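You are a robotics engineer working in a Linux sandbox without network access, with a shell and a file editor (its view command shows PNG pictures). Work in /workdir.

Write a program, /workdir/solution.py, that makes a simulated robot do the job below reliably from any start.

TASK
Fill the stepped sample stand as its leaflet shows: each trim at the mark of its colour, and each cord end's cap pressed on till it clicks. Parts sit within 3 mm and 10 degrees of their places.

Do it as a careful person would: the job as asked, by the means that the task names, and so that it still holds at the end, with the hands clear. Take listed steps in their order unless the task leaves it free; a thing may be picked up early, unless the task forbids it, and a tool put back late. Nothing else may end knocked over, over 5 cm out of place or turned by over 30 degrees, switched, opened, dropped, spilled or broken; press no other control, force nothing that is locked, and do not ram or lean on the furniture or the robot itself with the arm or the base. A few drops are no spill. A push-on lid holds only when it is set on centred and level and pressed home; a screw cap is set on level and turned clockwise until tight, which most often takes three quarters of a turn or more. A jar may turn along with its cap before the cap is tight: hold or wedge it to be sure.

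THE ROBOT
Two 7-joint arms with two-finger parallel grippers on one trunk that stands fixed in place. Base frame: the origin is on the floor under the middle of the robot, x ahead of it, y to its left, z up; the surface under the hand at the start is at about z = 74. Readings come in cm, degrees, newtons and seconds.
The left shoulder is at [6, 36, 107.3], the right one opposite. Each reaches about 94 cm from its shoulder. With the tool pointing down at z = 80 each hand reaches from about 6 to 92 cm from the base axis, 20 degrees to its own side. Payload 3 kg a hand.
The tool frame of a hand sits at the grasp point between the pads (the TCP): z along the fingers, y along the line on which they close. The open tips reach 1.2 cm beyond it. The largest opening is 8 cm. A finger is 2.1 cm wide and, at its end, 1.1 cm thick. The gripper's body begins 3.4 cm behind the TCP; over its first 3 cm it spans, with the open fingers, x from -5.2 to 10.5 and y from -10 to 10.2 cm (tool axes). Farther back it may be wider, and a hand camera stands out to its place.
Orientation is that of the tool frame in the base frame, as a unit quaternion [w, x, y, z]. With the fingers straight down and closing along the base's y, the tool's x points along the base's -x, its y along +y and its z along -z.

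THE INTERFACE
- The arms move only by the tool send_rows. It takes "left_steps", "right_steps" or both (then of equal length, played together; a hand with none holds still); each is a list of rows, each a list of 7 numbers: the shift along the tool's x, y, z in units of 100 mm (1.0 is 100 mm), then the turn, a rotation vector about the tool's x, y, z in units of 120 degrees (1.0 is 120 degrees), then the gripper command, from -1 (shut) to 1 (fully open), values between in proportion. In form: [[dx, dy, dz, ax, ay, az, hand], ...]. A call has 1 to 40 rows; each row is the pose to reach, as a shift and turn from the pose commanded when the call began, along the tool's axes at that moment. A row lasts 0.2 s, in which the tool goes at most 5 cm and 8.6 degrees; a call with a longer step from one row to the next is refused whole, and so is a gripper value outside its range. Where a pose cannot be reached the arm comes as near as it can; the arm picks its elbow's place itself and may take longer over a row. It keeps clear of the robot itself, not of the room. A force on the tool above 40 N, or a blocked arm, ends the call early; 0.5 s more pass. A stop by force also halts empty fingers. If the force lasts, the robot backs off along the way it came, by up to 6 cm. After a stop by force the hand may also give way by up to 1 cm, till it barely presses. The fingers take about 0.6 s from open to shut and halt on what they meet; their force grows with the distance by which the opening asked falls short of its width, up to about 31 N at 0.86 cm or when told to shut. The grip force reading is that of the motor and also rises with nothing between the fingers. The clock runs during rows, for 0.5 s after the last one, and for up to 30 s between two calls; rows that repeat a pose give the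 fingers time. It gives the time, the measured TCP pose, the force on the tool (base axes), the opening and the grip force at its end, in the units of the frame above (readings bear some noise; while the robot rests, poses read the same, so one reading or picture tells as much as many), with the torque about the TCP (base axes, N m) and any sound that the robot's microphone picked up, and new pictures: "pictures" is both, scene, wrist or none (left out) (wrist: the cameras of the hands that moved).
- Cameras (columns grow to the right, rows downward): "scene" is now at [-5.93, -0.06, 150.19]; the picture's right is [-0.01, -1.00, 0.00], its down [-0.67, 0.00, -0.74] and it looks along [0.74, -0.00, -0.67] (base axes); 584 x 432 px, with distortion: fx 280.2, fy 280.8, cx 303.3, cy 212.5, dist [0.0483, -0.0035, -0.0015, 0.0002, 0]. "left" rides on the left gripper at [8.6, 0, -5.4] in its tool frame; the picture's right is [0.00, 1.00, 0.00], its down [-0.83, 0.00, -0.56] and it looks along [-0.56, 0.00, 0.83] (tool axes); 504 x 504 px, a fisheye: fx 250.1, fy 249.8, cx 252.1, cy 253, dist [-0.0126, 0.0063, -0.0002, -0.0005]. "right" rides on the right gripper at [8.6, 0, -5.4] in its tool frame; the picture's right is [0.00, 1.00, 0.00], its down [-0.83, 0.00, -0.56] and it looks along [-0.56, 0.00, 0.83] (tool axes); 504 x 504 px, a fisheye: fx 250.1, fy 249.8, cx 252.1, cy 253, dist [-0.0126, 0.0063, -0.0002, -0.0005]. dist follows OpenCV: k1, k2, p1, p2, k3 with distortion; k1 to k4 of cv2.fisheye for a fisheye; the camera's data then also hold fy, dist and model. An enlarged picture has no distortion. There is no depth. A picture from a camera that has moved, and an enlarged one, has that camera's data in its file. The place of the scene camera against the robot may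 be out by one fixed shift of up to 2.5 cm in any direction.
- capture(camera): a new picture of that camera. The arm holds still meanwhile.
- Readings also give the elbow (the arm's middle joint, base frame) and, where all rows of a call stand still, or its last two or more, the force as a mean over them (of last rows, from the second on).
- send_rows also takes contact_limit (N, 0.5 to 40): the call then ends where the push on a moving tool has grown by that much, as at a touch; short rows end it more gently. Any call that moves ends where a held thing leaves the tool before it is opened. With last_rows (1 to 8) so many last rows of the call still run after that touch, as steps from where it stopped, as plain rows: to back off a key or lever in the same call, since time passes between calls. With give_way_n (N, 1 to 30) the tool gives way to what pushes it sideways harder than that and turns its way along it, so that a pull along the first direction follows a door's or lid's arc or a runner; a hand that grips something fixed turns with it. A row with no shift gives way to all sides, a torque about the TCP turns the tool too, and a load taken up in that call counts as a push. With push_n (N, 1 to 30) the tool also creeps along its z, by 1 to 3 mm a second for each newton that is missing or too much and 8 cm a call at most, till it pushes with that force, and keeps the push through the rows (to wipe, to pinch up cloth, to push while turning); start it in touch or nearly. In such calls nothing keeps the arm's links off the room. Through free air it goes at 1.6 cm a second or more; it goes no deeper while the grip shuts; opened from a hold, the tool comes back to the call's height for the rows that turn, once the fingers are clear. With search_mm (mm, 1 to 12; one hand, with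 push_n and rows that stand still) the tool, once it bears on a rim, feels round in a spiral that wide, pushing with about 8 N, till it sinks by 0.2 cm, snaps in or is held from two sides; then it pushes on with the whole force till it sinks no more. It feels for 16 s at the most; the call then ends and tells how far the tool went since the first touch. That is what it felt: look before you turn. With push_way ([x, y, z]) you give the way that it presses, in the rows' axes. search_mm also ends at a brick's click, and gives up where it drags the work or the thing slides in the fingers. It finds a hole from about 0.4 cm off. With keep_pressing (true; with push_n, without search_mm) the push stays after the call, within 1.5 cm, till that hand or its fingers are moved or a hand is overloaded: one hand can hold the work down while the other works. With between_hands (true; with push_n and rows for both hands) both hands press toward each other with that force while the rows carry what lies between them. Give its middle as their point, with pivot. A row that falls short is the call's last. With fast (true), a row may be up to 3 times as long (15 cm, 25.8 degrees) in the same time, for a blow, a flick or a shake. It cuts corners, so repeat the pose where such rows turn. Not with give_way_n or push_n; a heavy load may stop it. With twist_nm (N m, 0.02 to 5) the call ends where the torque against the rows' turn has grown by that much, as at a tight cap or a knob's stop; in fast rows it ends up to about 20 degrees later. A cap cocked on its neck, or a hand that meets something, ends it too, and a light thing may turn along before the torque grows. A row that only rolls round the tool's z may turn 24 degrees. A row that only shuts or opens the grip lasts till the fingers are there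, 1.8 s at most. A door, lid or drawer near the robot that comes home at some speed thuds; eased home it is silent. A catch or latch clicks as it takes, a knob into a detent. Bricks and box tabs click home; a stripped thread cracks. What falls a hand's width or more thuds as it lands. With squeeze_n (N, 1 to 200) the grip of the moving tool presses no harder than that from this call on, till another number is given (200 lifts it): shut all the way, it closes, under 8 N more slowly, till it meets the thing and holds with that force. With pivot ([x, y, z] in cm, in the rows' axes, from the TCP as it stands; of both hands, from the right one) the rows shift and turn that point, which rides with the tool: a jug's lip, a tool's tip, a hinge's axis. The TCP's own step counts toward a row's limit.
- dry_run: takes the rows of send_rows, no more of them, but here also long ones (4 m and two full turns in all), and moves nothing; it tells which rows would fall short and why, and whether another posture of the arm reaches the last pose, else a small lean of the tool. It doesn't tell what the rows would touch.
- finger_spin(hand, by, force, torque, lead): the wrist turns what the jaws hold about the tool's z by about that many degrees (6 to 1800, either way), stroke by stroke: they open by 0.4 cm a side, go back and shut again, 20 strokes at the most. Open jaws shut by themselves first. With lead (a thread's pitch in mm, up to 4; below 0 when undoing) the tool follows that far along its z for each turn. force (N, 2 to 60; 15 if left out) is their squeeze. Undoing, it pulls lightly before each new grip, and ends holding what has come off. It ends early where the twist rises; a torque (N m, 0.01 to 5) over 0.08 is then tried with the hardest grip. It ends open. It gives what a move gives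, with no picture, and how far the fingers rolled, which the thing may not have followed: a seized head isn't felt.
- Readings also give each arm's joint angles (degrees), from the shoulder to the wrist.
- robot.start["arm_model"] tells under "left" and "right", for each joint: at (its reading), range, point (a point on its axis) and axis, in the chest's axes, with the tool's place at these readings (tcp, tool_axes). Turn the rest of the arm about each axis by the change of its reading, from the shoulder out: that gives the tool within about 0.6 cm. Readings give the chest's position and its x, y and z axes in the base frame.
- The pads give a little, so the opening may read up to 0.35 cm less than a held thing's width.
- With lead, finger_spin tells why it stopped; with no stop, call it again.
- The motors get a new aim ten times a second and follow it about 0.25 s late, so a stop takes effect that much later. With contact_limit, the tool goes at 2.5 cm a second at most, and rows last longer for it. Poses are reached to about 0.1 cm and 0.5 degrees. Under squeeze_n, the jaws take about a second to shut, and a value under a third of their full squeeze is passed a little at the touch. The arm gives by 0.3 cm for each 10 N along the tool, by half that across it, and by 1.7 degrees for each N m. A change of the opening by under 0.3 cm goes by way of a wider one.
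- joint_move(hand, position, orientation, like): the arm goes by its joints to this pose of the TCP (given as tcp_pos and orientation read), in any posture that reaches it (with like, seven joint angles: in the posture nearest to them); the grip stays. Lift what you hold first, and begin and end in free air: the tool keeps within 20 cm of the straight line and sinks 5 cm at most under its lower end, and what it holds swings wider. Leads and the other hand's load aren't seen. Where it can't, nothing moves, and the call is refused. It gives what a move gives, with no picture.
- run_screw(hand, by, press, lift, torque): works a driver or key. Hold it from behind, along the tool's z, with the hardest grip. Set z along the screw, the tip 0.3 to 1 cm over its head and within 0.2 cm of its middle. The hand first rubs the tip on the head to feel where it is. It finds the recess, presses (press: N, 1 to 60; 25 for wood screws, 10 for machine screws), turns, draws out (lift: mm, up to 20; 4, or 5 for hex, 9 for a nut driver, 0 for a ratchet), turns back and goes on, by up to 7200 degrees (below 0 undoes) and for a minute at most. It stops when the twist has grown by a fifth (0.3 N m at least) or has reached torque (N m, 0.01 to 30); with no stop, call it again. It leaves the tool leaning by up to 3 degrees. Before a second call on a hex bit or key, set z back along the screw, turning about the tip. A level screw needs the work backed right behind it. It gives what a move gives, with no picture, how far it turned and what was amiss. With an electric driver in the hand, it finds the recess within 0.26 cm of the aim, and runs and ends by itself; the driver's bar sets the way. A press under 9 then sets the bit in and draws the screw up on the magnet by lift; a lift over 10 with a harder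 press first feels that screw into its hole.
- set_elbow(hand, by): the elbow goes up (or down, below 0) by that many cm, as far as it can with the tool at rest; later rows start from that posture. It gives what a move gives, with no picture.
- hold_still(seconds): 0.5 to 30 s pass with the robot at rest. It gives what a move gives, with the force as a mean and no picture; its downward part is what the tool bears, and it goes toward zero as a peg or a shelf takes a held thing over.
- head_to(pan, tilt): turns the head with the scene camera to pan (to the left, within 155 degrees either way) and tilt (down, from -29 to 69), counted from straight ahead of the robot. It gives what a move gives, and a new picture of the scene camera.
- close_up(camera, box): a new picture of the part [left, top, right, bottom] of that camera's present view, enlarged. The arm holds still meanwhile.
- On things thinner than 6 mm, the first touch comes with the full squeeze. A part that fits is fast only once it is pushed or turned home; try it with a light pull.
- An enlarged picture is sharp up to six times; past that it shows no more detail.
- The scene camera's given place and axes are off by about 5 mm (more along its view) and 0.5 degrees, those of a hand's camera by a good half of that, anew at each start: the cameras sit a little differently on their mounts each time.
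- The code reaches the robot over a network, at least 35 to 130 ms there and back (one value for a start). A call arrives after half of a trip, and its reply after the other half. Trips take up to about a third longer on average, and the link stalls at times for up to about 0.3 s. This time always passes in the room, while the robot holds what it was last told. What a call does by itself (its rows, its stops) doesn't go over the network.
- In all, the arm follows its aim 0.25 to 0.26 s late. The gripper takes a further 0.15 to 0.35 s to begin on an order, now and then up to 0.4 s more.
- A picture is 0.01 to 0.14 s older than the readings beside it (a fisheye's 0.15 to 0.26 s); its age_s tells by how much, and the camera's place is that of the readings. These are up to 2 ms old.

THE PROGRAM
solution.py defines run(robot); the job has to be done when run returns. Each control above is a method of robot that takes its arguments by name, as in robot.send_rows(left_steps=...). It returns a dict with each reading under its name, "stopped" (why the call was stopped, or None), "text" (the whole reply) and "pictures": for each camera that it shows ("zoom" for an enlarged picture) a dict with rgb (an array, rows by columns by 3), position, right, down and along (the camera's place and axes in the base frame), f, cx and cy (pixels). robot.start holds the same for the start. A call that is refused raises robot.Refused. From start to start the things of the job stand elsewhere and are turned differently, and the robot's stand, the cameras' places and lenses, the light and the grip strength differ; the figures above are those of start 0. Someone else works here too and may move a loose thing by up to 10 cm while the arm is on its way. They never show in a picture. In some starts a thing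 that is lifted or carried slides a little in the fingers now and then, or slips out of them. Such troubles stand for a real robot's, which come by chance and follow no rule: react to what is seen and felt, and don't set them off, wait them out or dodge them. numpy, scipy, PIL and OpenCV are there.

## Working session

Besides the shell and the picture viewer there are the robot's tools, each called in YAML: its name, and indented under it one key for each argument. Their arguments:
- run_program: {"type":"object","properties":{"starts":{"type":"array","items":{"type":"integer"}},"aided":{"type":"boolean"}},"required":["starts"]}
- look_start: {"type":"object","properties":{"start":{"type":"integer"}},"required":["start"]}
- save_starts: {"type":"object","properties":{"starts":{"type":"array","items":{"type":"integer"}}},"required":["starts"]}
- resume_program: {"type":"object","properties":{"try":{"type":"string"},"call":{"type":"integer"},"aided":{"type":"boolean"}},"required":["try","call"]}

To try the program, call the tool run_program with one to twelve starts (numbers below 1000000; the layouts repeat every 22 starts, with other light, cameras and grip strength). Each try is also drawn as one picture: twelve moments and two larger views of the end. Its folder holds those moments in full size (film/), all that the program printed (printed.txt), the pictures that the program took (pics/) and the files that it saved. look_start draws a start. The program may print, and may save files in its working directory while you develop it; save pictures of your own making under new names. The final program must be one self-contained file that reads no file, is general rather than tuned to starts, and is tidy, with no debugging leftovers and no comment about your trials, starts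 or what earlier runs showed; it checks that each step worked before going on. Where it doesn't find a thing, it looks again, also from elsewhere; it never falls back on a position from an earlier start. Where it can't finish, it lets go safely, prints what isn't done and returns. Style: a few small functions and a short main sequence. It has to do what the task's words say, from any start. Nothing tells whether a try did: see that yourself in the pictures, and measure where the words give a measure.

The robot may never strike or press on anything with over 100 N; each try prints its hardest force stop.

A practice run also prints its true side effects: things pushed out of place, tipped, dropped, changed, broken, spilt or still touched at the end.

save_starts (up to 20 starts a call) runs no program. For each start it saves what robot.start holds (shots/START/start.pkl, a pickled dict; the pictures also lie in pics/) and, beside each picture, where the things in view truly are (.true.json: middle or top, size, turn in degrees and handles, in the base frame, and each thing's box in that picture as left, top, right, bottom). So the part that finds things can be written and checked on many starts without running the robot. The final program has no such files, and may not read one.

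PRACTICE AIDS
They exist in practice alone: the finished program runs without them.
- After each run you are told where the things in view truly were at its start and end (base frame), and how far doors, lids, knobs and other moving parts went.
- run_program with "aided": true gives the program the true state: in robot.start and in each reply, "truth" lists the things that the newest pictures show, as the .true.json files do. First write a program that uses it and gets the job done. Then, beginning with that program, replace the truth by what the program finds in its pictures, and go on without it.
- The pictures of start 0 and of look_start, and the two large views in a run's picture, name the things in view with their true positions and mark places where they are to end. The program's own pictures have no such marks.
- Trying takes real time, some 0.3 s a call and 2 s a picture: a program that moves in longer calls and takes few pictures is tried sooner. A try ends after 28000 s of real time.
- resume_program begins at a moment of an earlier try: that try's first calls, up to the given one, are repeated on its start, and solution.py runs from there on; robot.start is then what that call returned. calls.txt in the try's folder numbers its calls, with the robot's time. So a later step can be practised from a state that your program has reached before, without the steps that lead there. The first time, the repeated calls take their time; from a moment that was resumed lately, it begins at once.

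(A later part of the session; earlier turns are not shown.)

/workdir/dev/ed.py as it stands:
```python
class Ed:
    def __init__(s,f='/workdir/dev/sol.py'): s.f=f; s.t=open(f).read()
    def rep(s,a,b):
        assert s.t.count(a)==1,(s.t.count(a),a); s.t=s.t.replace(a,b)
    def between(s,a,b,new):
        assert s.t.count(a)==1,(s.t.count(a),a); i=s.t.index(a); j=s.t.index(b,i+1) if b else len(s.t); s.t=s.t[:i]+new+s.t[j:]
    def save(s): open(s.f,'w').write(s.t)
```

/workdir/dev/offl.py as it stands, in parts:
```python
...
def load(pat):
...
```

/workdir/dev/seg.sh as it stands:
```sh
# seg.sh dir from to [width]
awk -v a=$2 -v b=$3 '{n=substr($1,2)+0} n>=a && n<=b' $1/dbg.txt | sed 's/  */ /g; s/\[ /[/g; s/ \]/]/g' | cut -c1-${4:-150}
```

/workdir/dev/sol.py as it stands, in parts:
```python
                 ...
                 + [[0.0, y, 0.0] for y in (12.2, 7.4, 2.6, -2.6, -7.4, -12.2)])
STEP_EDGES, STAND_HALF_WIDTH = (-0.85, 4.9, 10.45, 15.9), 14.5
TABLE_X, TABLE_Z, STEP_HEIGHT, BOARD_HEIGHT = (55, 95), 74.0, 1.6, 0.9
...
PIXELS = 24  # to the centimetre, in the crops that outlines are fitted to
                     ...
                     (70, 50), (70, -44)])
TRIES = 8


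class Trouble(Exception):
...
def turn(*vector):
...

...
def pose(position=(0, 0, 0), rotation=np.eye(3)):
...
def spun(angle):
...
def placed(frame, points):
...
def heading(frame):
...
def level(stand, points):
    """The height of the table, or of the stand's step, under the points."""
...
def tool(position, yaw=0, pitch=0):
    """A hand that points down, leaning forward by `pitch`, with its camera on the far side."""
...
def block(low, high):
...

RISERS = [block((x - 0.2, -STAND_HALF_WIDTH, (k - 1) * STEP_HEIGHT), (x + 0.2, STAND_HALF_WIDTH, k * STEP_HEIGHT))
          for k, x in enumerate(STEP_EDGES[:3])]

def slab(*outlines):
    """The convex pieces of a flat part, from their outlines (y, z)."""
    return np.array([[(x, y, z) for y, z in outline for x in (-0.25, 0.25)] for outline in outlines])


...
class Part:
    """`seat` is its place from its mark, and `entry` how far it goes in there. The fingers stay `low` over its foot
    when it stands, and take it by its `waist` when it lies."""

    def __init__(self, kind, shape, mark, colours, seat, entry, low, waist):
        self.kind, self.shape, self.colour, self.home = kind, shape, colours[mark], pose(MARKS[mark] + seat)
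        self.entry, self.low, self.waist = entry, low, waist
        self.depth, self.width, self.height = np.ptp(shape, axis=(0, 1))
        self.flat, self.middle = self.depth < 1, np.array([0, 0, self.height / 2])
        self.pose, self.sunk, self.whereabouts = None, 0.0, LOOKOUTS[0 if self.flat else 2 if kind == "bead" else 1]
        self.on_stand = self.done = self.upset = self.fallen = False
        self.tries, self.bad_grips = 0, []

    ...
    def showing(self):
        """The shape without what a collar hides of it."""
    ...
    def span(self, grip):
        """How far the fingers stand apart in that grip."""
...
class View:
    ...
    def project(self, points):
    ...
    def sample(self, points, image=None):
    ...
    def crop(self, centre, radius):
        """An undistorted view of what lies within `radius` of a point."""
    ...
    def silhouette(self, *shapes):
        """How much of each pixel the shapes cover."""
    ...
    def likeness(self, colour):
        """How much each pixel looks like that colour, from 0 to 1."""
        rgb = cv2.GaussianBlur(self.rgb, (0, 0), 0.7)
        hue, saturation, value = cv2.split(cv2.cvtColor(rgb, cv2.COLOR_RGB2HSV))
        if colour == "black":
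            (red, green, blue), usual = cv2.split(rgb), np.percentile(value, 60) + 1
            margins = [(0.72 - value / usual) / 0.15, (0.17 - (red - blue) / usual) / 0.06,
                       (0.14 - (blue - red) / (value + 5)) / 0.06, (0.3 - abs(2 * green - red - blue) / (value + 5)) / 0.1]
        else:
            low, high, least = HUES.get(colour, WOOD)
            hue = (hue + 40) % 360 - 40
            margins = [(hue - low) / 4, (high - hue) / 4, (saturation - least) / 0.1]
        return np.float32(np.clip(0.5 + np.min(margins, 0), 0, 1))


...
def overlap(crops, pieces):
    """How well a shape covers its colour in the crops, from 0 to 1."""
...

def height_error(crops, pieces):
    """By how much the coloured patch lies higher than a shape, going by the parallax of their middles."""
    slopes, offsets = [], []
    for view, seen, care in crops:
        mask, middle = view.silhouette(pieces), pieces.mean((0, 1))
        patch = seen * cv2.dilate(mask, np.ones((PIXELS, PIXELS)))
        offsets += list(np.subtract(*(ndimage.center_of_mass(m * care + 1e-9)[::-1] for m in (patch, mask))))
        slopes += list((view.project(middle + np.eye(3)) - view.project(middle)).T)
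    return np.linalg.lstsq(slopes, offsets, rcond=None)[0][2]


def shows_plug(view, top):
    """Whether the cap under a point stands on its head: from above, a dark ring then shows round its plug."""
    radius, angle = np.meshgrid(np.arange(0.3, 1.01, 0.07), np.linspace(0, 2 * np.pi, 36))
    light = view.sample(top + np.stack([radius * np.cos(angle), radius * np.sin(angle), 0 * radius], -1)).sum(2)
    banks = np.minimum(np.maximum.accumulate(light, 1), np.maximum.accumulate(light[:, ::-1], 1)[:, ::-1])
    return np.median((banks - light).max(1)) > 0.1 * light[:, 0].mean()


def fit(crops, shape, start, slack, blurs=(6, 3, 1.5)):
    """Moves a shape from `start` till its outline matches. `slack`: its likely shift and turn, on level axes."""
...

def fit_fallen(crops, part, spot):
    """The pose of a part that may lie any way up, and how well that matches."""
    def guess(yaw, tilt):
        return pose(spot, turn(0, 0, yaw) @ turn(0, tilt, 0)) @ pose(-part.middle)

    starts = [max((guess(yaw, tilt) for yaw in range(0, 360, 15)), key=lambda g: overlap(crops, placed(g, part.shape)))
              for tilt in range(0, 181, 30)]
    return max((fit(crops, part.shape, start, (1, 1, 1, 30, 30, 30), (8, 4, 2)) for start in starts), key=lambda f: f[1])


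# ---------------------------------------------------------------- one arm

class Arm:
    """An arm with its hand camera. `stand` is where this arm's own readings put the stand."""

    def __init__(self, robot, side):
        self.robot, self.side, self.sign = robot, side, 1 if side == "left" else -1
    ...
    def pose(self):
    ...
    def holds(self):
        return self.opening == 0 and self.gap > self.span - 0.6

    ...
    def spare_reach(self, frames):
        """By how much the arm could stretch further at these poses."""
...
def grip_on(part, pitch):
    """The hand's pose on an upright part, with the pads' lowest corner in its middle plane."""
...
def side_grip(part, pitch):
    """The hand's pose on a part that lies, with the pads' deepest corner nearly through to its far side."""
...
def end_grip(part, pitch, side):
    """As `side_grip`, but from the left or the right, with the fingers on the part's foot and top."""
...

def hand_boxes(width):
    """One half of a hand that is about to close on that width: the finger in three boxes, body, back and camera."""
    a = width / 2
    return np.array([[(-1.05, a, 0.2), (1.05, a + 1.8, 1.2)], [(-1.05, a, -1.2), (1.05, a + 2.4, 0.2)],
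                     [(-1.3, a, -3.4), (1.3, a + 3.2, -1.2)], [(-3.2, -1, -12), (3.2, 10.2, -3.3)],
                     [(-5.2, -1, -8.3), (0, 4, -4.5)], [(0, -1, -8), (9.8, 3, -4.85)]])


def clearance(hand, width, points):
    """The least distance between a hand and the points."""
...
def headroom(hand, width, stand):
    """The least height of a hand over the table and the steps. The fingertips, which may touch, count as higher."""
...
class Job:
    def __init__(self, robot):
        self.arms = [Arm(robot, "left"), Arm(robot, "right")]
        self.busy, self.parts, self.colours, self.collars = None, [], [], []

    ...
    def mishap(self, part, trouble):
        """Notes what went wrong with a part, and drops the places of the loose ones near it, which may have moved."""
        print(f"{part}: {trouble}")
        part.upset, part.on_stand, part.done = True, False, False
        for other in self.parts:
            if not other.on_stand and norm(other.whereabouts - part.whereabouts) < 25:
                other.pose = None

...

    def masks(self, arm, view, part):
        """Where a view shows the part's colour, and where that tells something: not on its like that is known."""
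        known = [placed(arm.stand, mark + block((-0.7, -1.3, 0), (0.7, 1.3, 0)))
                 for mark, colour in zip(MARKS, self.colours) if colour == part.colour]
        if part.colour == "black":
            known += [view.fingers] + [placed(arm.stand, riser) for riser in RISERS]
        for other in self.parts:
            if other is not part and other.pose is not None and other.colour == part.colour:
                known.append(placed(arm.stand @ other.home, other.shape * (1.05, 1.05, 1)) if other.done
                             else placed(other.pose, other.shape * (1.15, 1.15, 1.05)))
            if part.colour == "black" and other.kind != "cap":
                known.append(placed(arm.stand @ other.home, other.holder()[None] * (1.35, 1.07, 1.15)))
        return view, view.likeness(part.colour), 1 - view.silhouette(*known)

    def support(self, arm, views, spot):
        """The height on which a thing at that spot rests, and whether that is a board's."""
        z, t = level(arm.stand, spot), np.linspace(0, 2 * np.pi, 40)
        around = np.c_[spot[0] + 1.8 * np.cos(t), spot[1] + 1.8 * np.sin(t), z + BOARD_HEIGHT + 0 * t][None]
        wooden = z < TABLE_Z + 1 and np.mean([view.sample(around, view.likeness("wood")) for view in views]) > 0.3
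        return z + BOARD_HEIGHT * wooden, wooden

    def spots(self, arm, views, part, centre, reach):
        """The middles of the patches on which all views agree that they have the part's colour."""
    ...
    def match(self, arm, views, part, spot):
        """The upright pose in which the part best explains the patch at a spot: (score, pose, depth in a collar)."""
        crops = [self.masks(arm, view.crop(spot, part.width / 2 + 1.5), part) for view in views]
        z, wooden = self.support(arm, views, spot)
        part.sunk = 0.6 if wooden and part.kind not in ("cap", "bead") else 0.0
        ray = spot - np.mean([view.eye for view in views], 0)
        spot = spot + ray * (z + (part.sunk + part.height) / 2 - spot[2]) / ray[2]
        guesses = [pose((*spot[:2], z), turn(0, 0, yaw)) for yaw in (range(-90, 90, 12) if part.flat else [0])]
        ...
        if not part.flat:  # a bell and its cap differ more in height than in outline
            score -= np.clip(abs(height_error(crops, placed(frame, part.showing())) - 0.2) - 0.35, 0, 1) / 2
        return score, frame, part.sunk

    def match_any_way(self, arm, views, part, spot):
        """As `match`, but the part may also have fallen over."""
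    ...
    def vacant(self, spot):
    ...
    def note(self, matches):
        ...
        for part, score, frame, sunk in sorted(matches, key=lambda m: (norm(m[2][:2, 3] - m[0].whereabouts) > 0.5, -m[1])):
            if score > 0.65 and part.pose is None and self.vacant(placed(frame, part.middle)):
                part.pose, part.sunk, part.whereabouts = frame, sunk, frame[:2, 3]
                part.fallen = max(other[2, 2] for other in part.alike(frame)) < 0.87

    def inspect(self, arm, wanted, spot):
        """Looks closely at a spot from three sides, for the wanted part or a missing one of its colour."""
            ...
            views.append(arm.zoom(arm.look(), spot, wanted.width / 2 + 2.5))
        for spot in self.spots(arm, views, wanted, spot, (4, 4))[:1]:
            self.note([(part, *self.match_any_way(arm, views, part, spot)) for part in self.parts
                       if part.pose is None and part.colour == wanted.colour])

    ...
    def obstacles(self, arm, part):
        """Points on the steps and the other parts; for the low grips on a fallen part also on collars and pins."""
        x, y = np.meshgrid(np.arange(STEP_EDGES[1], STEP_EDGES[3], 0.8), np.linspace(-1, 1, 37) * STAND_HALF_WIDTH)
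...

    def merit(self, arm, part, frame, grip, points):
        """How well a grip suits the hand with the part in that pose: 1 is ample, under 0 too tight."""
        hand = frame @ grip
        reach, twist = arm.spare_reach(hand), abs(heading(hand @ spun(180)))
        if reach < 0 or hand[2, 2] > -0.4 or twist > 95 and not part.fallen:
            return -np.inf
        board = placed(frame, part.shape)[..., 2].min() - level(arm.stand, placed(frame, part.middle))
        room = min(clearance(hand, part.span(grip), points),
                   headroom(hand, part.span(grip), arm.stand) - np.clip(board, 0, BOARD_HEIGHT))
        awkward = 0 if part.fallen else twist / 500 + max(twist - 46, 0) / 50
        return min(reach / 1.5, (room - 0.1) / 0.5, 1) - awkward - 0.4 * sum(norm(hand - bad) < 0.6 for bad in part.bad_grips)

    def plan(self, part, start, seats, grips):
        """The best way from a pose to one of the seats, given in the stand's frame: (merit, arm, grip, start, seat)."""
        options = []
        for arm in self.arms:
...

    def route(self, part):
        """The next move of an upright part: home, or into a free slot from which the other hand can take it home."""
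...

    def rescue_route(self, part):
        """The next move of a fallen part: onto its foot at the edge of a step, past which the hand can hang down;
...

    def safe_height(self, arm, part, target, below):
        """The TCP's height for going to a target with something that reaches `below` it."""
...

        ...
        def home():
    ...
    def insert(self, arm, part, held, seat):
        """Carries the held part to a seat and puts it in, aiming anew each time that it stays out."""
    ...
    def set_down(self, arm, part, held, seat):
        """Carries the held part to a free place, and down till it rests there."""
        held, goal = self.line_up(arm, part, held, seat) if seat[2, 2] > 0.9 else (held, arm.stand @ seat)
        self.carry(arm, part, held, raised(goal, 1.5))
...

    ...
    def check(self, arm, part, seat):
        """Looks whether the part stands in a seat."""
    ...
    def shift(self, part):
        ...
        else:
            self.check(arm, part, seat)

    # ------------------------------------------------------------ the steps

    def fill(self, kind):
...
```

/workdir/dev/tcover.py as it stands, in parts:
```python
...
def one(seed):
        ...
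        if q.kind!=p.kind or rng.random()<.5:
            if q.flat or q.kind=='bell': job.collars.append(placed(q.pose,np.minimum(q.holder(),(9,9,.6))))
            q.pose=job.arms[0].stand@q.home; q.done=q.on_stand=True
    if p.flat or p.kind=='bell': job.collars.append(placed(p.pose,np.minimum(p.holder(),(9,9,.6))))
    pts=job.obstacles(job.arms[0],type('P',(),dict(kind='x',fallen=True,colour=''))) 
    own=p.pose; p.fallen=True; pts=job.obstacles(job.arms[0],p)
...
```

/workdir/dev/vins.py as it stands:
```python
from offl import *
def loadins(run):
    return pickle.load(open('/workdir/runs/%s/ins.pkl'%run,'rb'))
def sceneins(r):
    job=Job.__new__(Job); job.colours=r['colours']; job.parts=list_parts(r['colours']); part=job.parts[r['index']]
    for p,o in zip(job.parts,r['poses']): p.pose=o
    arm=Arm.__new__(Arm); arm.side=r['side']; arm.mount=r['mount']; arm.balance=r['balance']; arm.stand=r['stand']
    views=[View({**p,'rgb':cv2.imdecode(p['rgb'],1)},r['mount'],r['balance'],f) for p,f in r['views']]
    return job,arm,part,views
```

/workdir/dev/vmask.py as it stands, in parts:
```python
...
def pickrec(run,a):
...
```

View /tmp/v.png

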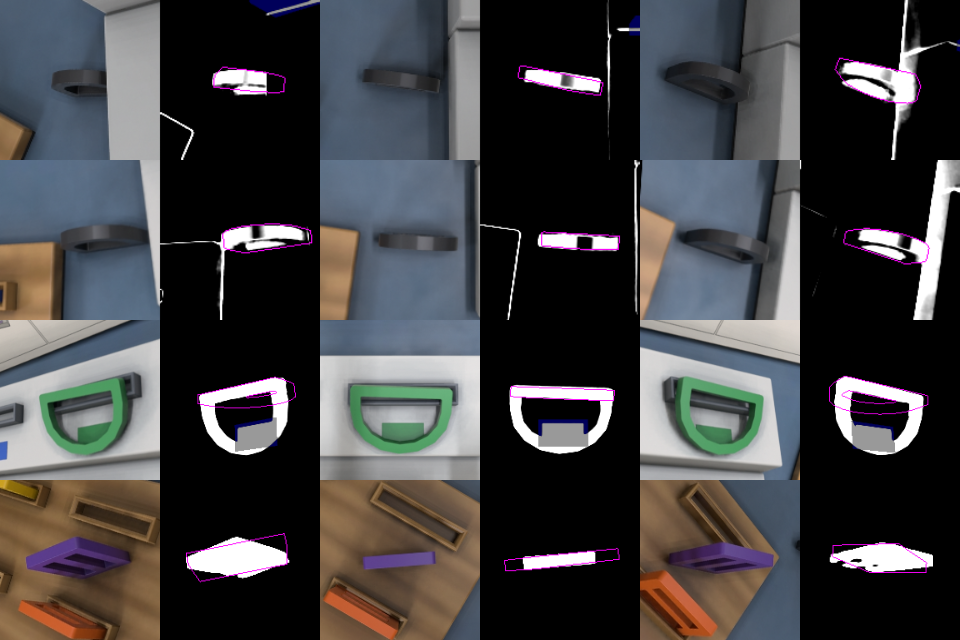

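```bash
cd /workdir && cat > /tmp/e.py <<'EOF'
import sys; sys.path.insert(0,'/workdir/dev')
from ed import Ed
e=Ed()
e.between('RISERS = [block(','def slab(','''STEPS = np.vstack([block((front, -STAND_HALF_WIDTH, -STEP_HEIGHT), (back, STAND_HALF_WIDTH, k * STEP_HEIGHT))
                   for k, (front, back) in enumerate(zip(STEP_EDGES, STEP_EDGES[1:]))])
WALLS = np.vstack([block((x - 0.2, -STAND_HALF_WIDTH, z - STEP_HEIGHT), (x + 0.2, STAND_HALF_WIDTH, z))
                   for x, _, z in STEPS[:, 1]]
                  + [np.clip(STEPS, (-99, y - 0.2, -99), (99, y + 0.2, 99)) for y in np.unique(STEPS[..., 1])])


''')
e.rep("known += [view.fingers] + [placed(arm.stand, riser) for riser in RISERS]","known += [view.fingers, placed(arm.stand, WALLS)]")
e.rep("def masks(self, arm, view, part):","def masks(self, arm, view, part, *hidden):")
e.rep("1 - view.silhouette(*known)","1 - view.silhouette(*known, *hidden)")
e.rep('''    def support(self, arm, views, spot):''','''    def crops(self, arm, views, part, spot):
        """The masks round a spot; the stand tells nothing where it hides one that lies beside it."""
        def hidden(view):
            here, there = placed(inv(arm.stand), np.array([view.eye, spot]))[:, 1]
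            return [placed(arm.stand, STEPS)] * bool(here * np.sign(there) < STAND_HALF_WIDTH < abs(there))

        return [self.masks(arm, view.crop(spot, part.width / 2 + 1.5), part, *hidden(view)) for view in views]

    def support(self, arm, views, spot):''')
e.t=e.t.replace("crops = [self.masks(arm, view.crop(spot, part.width / 2 + 1.5), part) for view in views]","crops = self.crops(arm, views, part, spot)")
e.between('def height_error(crops, pieces):','def shows_plug(','''def offset(crops, pieces):
    """The way from a shape to the coloured patch round it, going by their middles in the crops."""
    slopes, offsets = [], []
    for view, seen, care in crops:
        mask, middle = view.silhouette(pieces), pieces.mean((0, 1))
        patch = seen * cv2.dilate(mask, np.ones((PIXELS, PIXELS)))
        offsets += list(np.subtract(*(ndimage.center_of_mass(m * care + 1e-9)[::-1] for m in (patch, mask))))
        slopes += list((view.project(middle + np.eye(3)) - view.project(middle)).T)
    return np.linalg.lstsq(slopes, offsets, rcond=None)[0]


''')
e.rep("abs(height_error(crops, placed(frame, part.showing())) - 0.2)","abs(offset(crops, placed(frame, part.showing()))[2] - 0.2)")
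e.between('def fit_fallen(','# ---------------------------------------------------------------- one arm','''def fit_fallen(crops, part, spot):
    """The pose of a part that may lie any way up, and how well that matches."""
    def guess(rotation):
        frame = pose(spot, rotation) @ pose(-part.middle)
        return pose(np.clip(offset(crops, placed(frame, part.shape)), -1, 1)) @ frame

    def start(tilt):
        guesses = [guess(turn(0, 0, yaw) @ turn(*tilt)) for yaw in range(0, 360, 15)]
        return max(guesses, key=lambda frame: overlap(crops, placed(frame, part.shape)))

    tilts = [(0, angle, 0) for angle in range(0, 181, 30)] + [(angle, 0, 0) for angle in (45, 90, 135) if part.flat]
    fits = [fit(crops, part.shape, start(tilt), (1, 1, 1, 30, 30, 30), (8, 4, 2)) for tilt in tilts]
    return max(fits, key=lambda result: result[1])


''')
e.save()
EOF
python3 /tmp/e.py; python3 - <<'EOF'
import sys; sys.path.insert(0,'/workdir/dev')
from sol import *
print(STEPS[:,1]); print(WALLS.shape, WALLS.min(1), WALLS.max(1))
EOF
ls runs/*/ins.pkl | wc -l; rm -f /tmp/v.png; time python3 dev/vmask.py 024 3:0 9:0 6:3 3:5
```

```text
[[ -0.85 -14.5    0.  ]
 [  4.9  -14.5    1.6 ]
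 [ 10.45 -14.5    3.2 ]]
(9, 8, 3) [[ -1.05 -14.5   -1.6 ]
 [  4.7  -14.5    0.  ]
 [ 10.25 -14.5    1.6 ]
 [ -0.85 -14.5   -1.6 ]
 [  4.9  -14.5   -1.6 ]
 [ 10.45 -14.5   -1.6 ]
 [ -0.85  14.3   -1.6 ]
 [  4.9   14.3   -1.6 ]
 [ 10.45  14.3   -1.6 ]] [[ -0.65  14.5    0.  ]
 [  5.1   14.5    1.6 ]
 [ 10.65  14.5    3.2 ]
 [  4.9  -14.3    0.  ]
 [ 10.45 -14.3    1.6 ]
 [ 15.9  -14.3    3.2 ]
 [  4.9   14.5    0.  ]
 [ 10.45  14.5    1.6 ]
 [ 15.9   14.5    3.2 ]]
26
3:0 black D-ring spot [83.86 18.93 75.55] sc 0.66 [83.84 18.71 75.3 ] tilt 103 true [83.7, 18.7, 75.3] 0
9:0 black D-ring spot [77.02 19.59 75.42] sc 0.57 [76.97 18.88 75.22] tilt 0 true [77.0, 19.0, 75.3] 0
6:3 green D-ring spot [88.33 -8.04 79.64] sc 0.91 [87.31 -8.08 79.41] tilt 106 true [87.3, -8.1, 79.5] 107
3:5 purple slider spot [80.7  27.81 77.  ] sc 0.88 [80.72 27.84 76.96] tilt 90 true [80.7, 27.8, 77.0] 90
real	0m27.089s
user	0m45.434s
sys	0m0.803s
```

View /tmp/v.png

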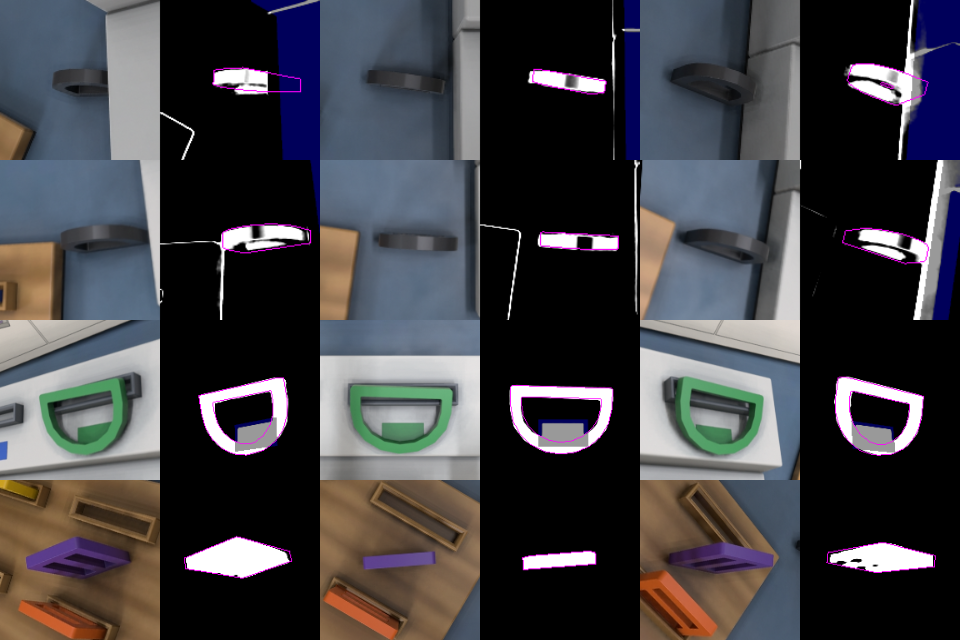

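```bash
cd /workdir && ls shots | head -30 | tr '\n' ' '; python3 - <<'EOF'
import json,glob
f=sorted(glob.glob('/workdir/shots/0/pics/*scene*.true.json'))[0]
d=json.load(open(f)); d=d if isinstance(d,list) else d.get('things',d)
for t in d:
    if not any(k in t['name'] for k in('ring','slider','cord')): print({k:v for k,v in t.items() if k!='box'})
EOF
cat > dev/twall.py <<'EOF'
from vmask import *
# intensity profile across the stand's side, on the top faces and on the table
for a in ('9:0','3:0','4:5','2:2'):
    r=pickrec('024',a); job,arm,part,views=sceneins(r); s=placed(inv(arm.stand),r['spot']); k=np.searchsorted(STEP_EDGES,s[0])-1
    y=np.arange(13.5,16.5,0.05)
    for v,z in ((views[0],k*1.6),(views[2],-1.6)):
        P=np.stack(np.broadcast_arrays(s[0]+np.array([-1.6,-1.4,-1.2])[:,None],y,z),-1); I=v.sample(placed(arm.stand,P)).mean(0); g=norm(np.diff(I/ I.sum(1,keepdims=True),axis=0),axis=1)
        print(a,'z',z,'edge %.2f'%y[g.argmax()],end='; ')
    print()
EOF
python3 dev/twall.py
```

```text
0 1 10 11 12 13 14 15 16 17 18 19 2 3 4 5 6 7 8 9 9:0 z 0.0 edge 14.90; 9:0 z -1.6 edge 14.80; 
3:0 z 1.6 edge 14.95; 3:0 z -1.6 edge 14.90; 
4:5 z 1.6 edge 14.95; 4:5 z -1.6 edge 14.85; 
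2:2 z 0.0 edge 14.95; 2:2 z -1.6 edge 14.85; 
```

```bash
cd /workdir && sed -i 's/(-0.85, 4.9, 10.45, 15.9), 14.5/(-0.85, 4.9, 10.45, 15.9), 14.9/' dev/sol.py && cat > dev/tins.py <<'EOF'
import os; os.environ['OMP_NUM_THREADS']='1'
from vins import *
from multiprocessing import Pool
cv2.setNumThreads(1)
def one(a):
    run,k=a; r=loadins(run)[k]; job,arm,part,views=sceneins(r); part.pose=None
    sc,F,sunk=job.match_any_way(arm,views,part,r['spot']); t=r['truth']
    tilt=lambda F:np.degrees(np.arccos(np.clip(F[2,2],-1,1)))
    def dt(F):
        e=abs(tilt(F)-t['tilt']); return min(e,abs(180-tilt(F)-t['tilt'])) if part.kind in('slider','bead') else e
    return run,k,str(part),r['r'][0],sc,norm(placed(r['r'][1],part.middle)-t['centre']),norm(placed(F,part.middle)-t['centre']),dt(r['r'][1]),dt(F),norm(r['spot']-t['centre'])
if __name__=='__main__':
    A=[(f.split('/')[-2],k) for p in sys.argv[1:] for f in sorted(glob.glob('/workdir/runs/%s/ins.pkl'%p)) for k,r in enumerate(pickle.load(open(f,'rb'))) if len(r['views'])==3 and r['truth'] is not None]
    print(len(A)); R=Pool(2).map(one,A,1); pickle.dump(R,open('/tmp/tins.pkl','wb'))
    for r in R:
        if r[-1]<2.5 and (min(r[3:5])<.68 or max(r[5:7])>.4 or max(r[7:9])>15) or r[-1]>=2.5 and r[4]>.45: print('%s %d %s sc %.2f>%.2f err %.2f>%.2f tilt %.0f>%.0f spot %.1f'%r)
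EOF
time python3 dev/tins.py '024_*' '023_*'
```

```text
205
024_start2 22 blue D-ring sc 0.44>0.50 err 23.14>22.99 tilt 9>7 spot 22.9
024_start2 26 blue D-ring sc 0.38>0.47 err 15.50>15.75 tilt 0>94 spot 15.5
024_start2 31 blue D-ring sc 0.73>0.87 err 0.30>0.05 tilt 34>1 spot 0.2
024_start2 33 blue D-ring sc 0.71>0.87 err 0.33>0.03 tilt 40>1 spot 0.3
024_start2 35 blue D-ring sc 0.72>0.88 err 0.33>0.04 tilt 38>1 spot 0.2
024_start2 37 blue D-ring sc 0.72>0.87 err 0.20>0.04 tilt 37>1 spot 0.3
024_start3 52 black D-ring sc 0.60>0.72 err 0.31>0.15 tilt 124>102 spot 0.4
024_start3 56 black D-ring sc 0.59>0.67 err 0.27>0.25 tilt 140>0 spot 0.4
024_start3 63 black D-ring sc 0.61>0.72 err 0.29>0.12 tilt 131>102 spot 0.5
024_start3 68 black D-ring sc 0.61>0.72 err 0.23>0.15 tilt 38>104 spot 0.5
024_start3 93 purple slider sc 0.66>0.88 err 0.12>0.06 tilt 57>0 spot 0.0
024_start3 96 purple slider sc 0.68>0.92 err 0.13>0.07 tilt 64>1 spot 0.2
024_start3 98 purple slider sc 0.67>0.92 err 0.11>0.09 tilt 75>1 spot 0.2
024_start3 100 purple slider sc 0.68>0.90 err 0.10>0.13 tilt 76>1 spot 0.3
024_start3 102 purple slider sc 0.66>0.91 err 0.15>0.12 tilt 88>1 spot 0.2
024_start3 104 purple slider sc 0.68>0.90 err 0.21>0.10 tilt 78>1 spot 0.1
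024_start3 106 purple slider sc 0.67>0.90 err 0.18>0.07 tilt 74>1 spot 0.1
024_start3 168 black D-ring sc 0.58>0.72 err 0.27>0.38 tilt 133>152 spot 0.5
024_start3 173 black D-ring sc 0.57>0.68 err 0.34>0.06 tilt 127>99 spot 0.5
024_start3 179 black D-ring sc 0.53>0.73 err 0.24>0.08 tilt 0>103 spot 0.5
024_start3 183 black D-ring sc 0.59>0.72 err 0.20>0.15 tilt 56>30 spot 0.5
024_start3 219 purple slider sc 0.69>0.89 err 0.17>0.05 tilt 69>0 spot 0.1
024_start3 221 purple slider sc 0.67>0.88 err 0.16>0.11 tilt 74>1 spot 0.1
024_start3 223 purple slider sc 0.67>0.88 err 0.16>0.05 tilt 60>1 spot 0.0
024_start3 225 purple slider sc 0.68>0.90 err 0.14>0.06 tilt 62>1 spot 0.0
024_start5 2 blue bell sc 0.50>0.50 err 24.51>24.54 tilt 93>102 spot 24.5
024_start5 5 orange bead sc 0.42>0.46 err 12.96>12.66 tilt 40>73 spot 12.9
024_start6 1 green D-ring sc 0.57>0.90 err 1.70>0.10 tilt 68>1 spot 1.0
024_start6 6 green D-ring sc 0.59>0.87 err 1.77>0.09 tilt 48>2 spot 1.3
024_start6 7 green D-ring sc 0.61>0.88 err 1.81>0.10 tilt 48>3 spot 1.1
024_start6 10 green D-ring sc 0.58>0.91 err 1.77>0.09 tilt 66>2 spot 1.1
024_start6 11 green D-ring sc 0.61>0.90 err 1.80>0.10 tilt 50>3 spot 1.1
024_start6 13 green D-ring sc 0.53>0.78 err 1.53>0.09 tilt 50>2 spot 1.5
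024_start6 16 green D-ring sc 0.61>0.90 err 1.77>0.08 tilt 50>4 spot 1.2
024_start6 17 green D-ring sc 0.61>0.90 err 1.78>0.08 tilt 51>3 spot 1.1
024_start6 19 green D-ring sc 0.60>0.88 err 1.77>0.11 tilt 49>3 spot 1.1
024_start6 54 purple bead sc 0.49>0.48 err 16.59>16.60 tilt 74>49 spot 16.9
024_start6 63 green D-ring sc 0.57>0.91 err 1.69>0.12 tilt 68>1 spot 1.0
024_start6 64 green D-ring sc 0.62>0.91 err 1.80>0.11 tilt 50>3 spot 1.1
024_start6 66 green D-ring sc 0.54>0.79 err 1.51>0.11 tilt 49>2 spot 1.4
024_start6 72 green D-ring sc 0.61>0.89 err 1.80>0.14 tilt 48>2 spot 1.2
024_start6 75 green D-ring sc 0.59>0.91 err 1.71>0.10 tilt 66>0 spot 1.0
024_start6 76 green D-ring sc 0.62>0.91 err 1.81>0.09 tilt 50>2 spot 1.1
024_start6 78 green D-ring sc 0.54>0.80 err 1.52>0.10 tilt 49>1 spot 1.5
024_start6 81 green D-ring sc 0.62>0.90 err 1.78>0.11 tilt 51>4 spot 1.1
024_start6 82 green D-ring sc 0.62>0.90 err 1.80>0.10 tilt 51>3 spot 1.1
024_start6 86 green D-ring sc 0.59>0.88 err 1.69>0.13 tilt 49>3 spot 1.1
024_start6 87 green D-ring sc 0.61>0.88 err 1.80>0.13 tilt 48>2 spot 1.1
024_start7 6 red D-ring sc 0.80>0.80 err 0.07>0.07 tilt 17>18 spot 0.2
024_start7 8 red D-ring sc 0.75>0.75 err 0.42>0.42 tilt 12>12 spot 0.2
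024_start7 15 red D-ring sc 0.79>0.79 err 0.22>0.11 tilt 4>18 spot 0.2
024_start7 18 red D-ring sc 0.81>0.81 err 0.10>0.22 tilt 21>1 spot 0.2
024_start7 20 red D-ring sc 0.80>0.80 err 0.10>0.25 tilt 18>4 spot 0.1
024_start9 61 black D-ring sc 0.54>0.59 err 0.18>0.11 tilt 0>0 spot 0.6
024_start9 74 black D-ring sc 0.57>0.58 err 0.47>0.10 tilt 147>0 spot 0.5
024_start9 75 black D-ring sc 0.58>0.59 err 0.48>0.09 tilt 143>0 spot 0.6
024_start9 80 black D-ring sc 0.53>0.58 err 0.17>0.10 tilt 0>0 spot 0.6
024_start9 81 black D-ring sc 0.52>0.57 err 0.41>0.39 tilt 163>164 spot 0.2
024_start9 94 black D-ring sc 0.56>0.56 err 0.48>0.10 tilt 170>0 spot 0.5
024_start9 116 black D-ring sc 0.47>0.48 err 10.25>10.39 tilt 143>21 spot 8.3
024_start9 140 black D-ring sc 0.45>0.45 err 68.05>68.13 tilt 133>41 spot 68.4
024_start9 147 blue cap sc 0.64>0.64 err 8.17>8.17 tilt 0>0 spot 8.0
024_start9 229 black D-ring sc 0.53>0.58 err 0.18>0.10 tilt 0>0 spot 0.6
024_start9 242 black D-ring sc 0.55>0.60 err 0.17>0.09 tilt 0>0 spot 0.5
024_start9 243 black D-ring sc 0.58>0.44 err 0.48>0.45 tilt 158>0 spot 0.6
024_start9 249 black D-ring sc 0.56>0.57 err 0.45>0.09 tilt 148>0 spot 0.6
024_start9 262 black D-ring sc 0.56>0.56 err 0.41>0.10 tilt 167>0 spot 0.7
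024_start9 313 black D-ring sc 0.46>0.45 err 42.48>42.58 tilt 130>40 spot 42.9
real	7m56.245s
user	15m25.550s
sys	0m11.843s
```

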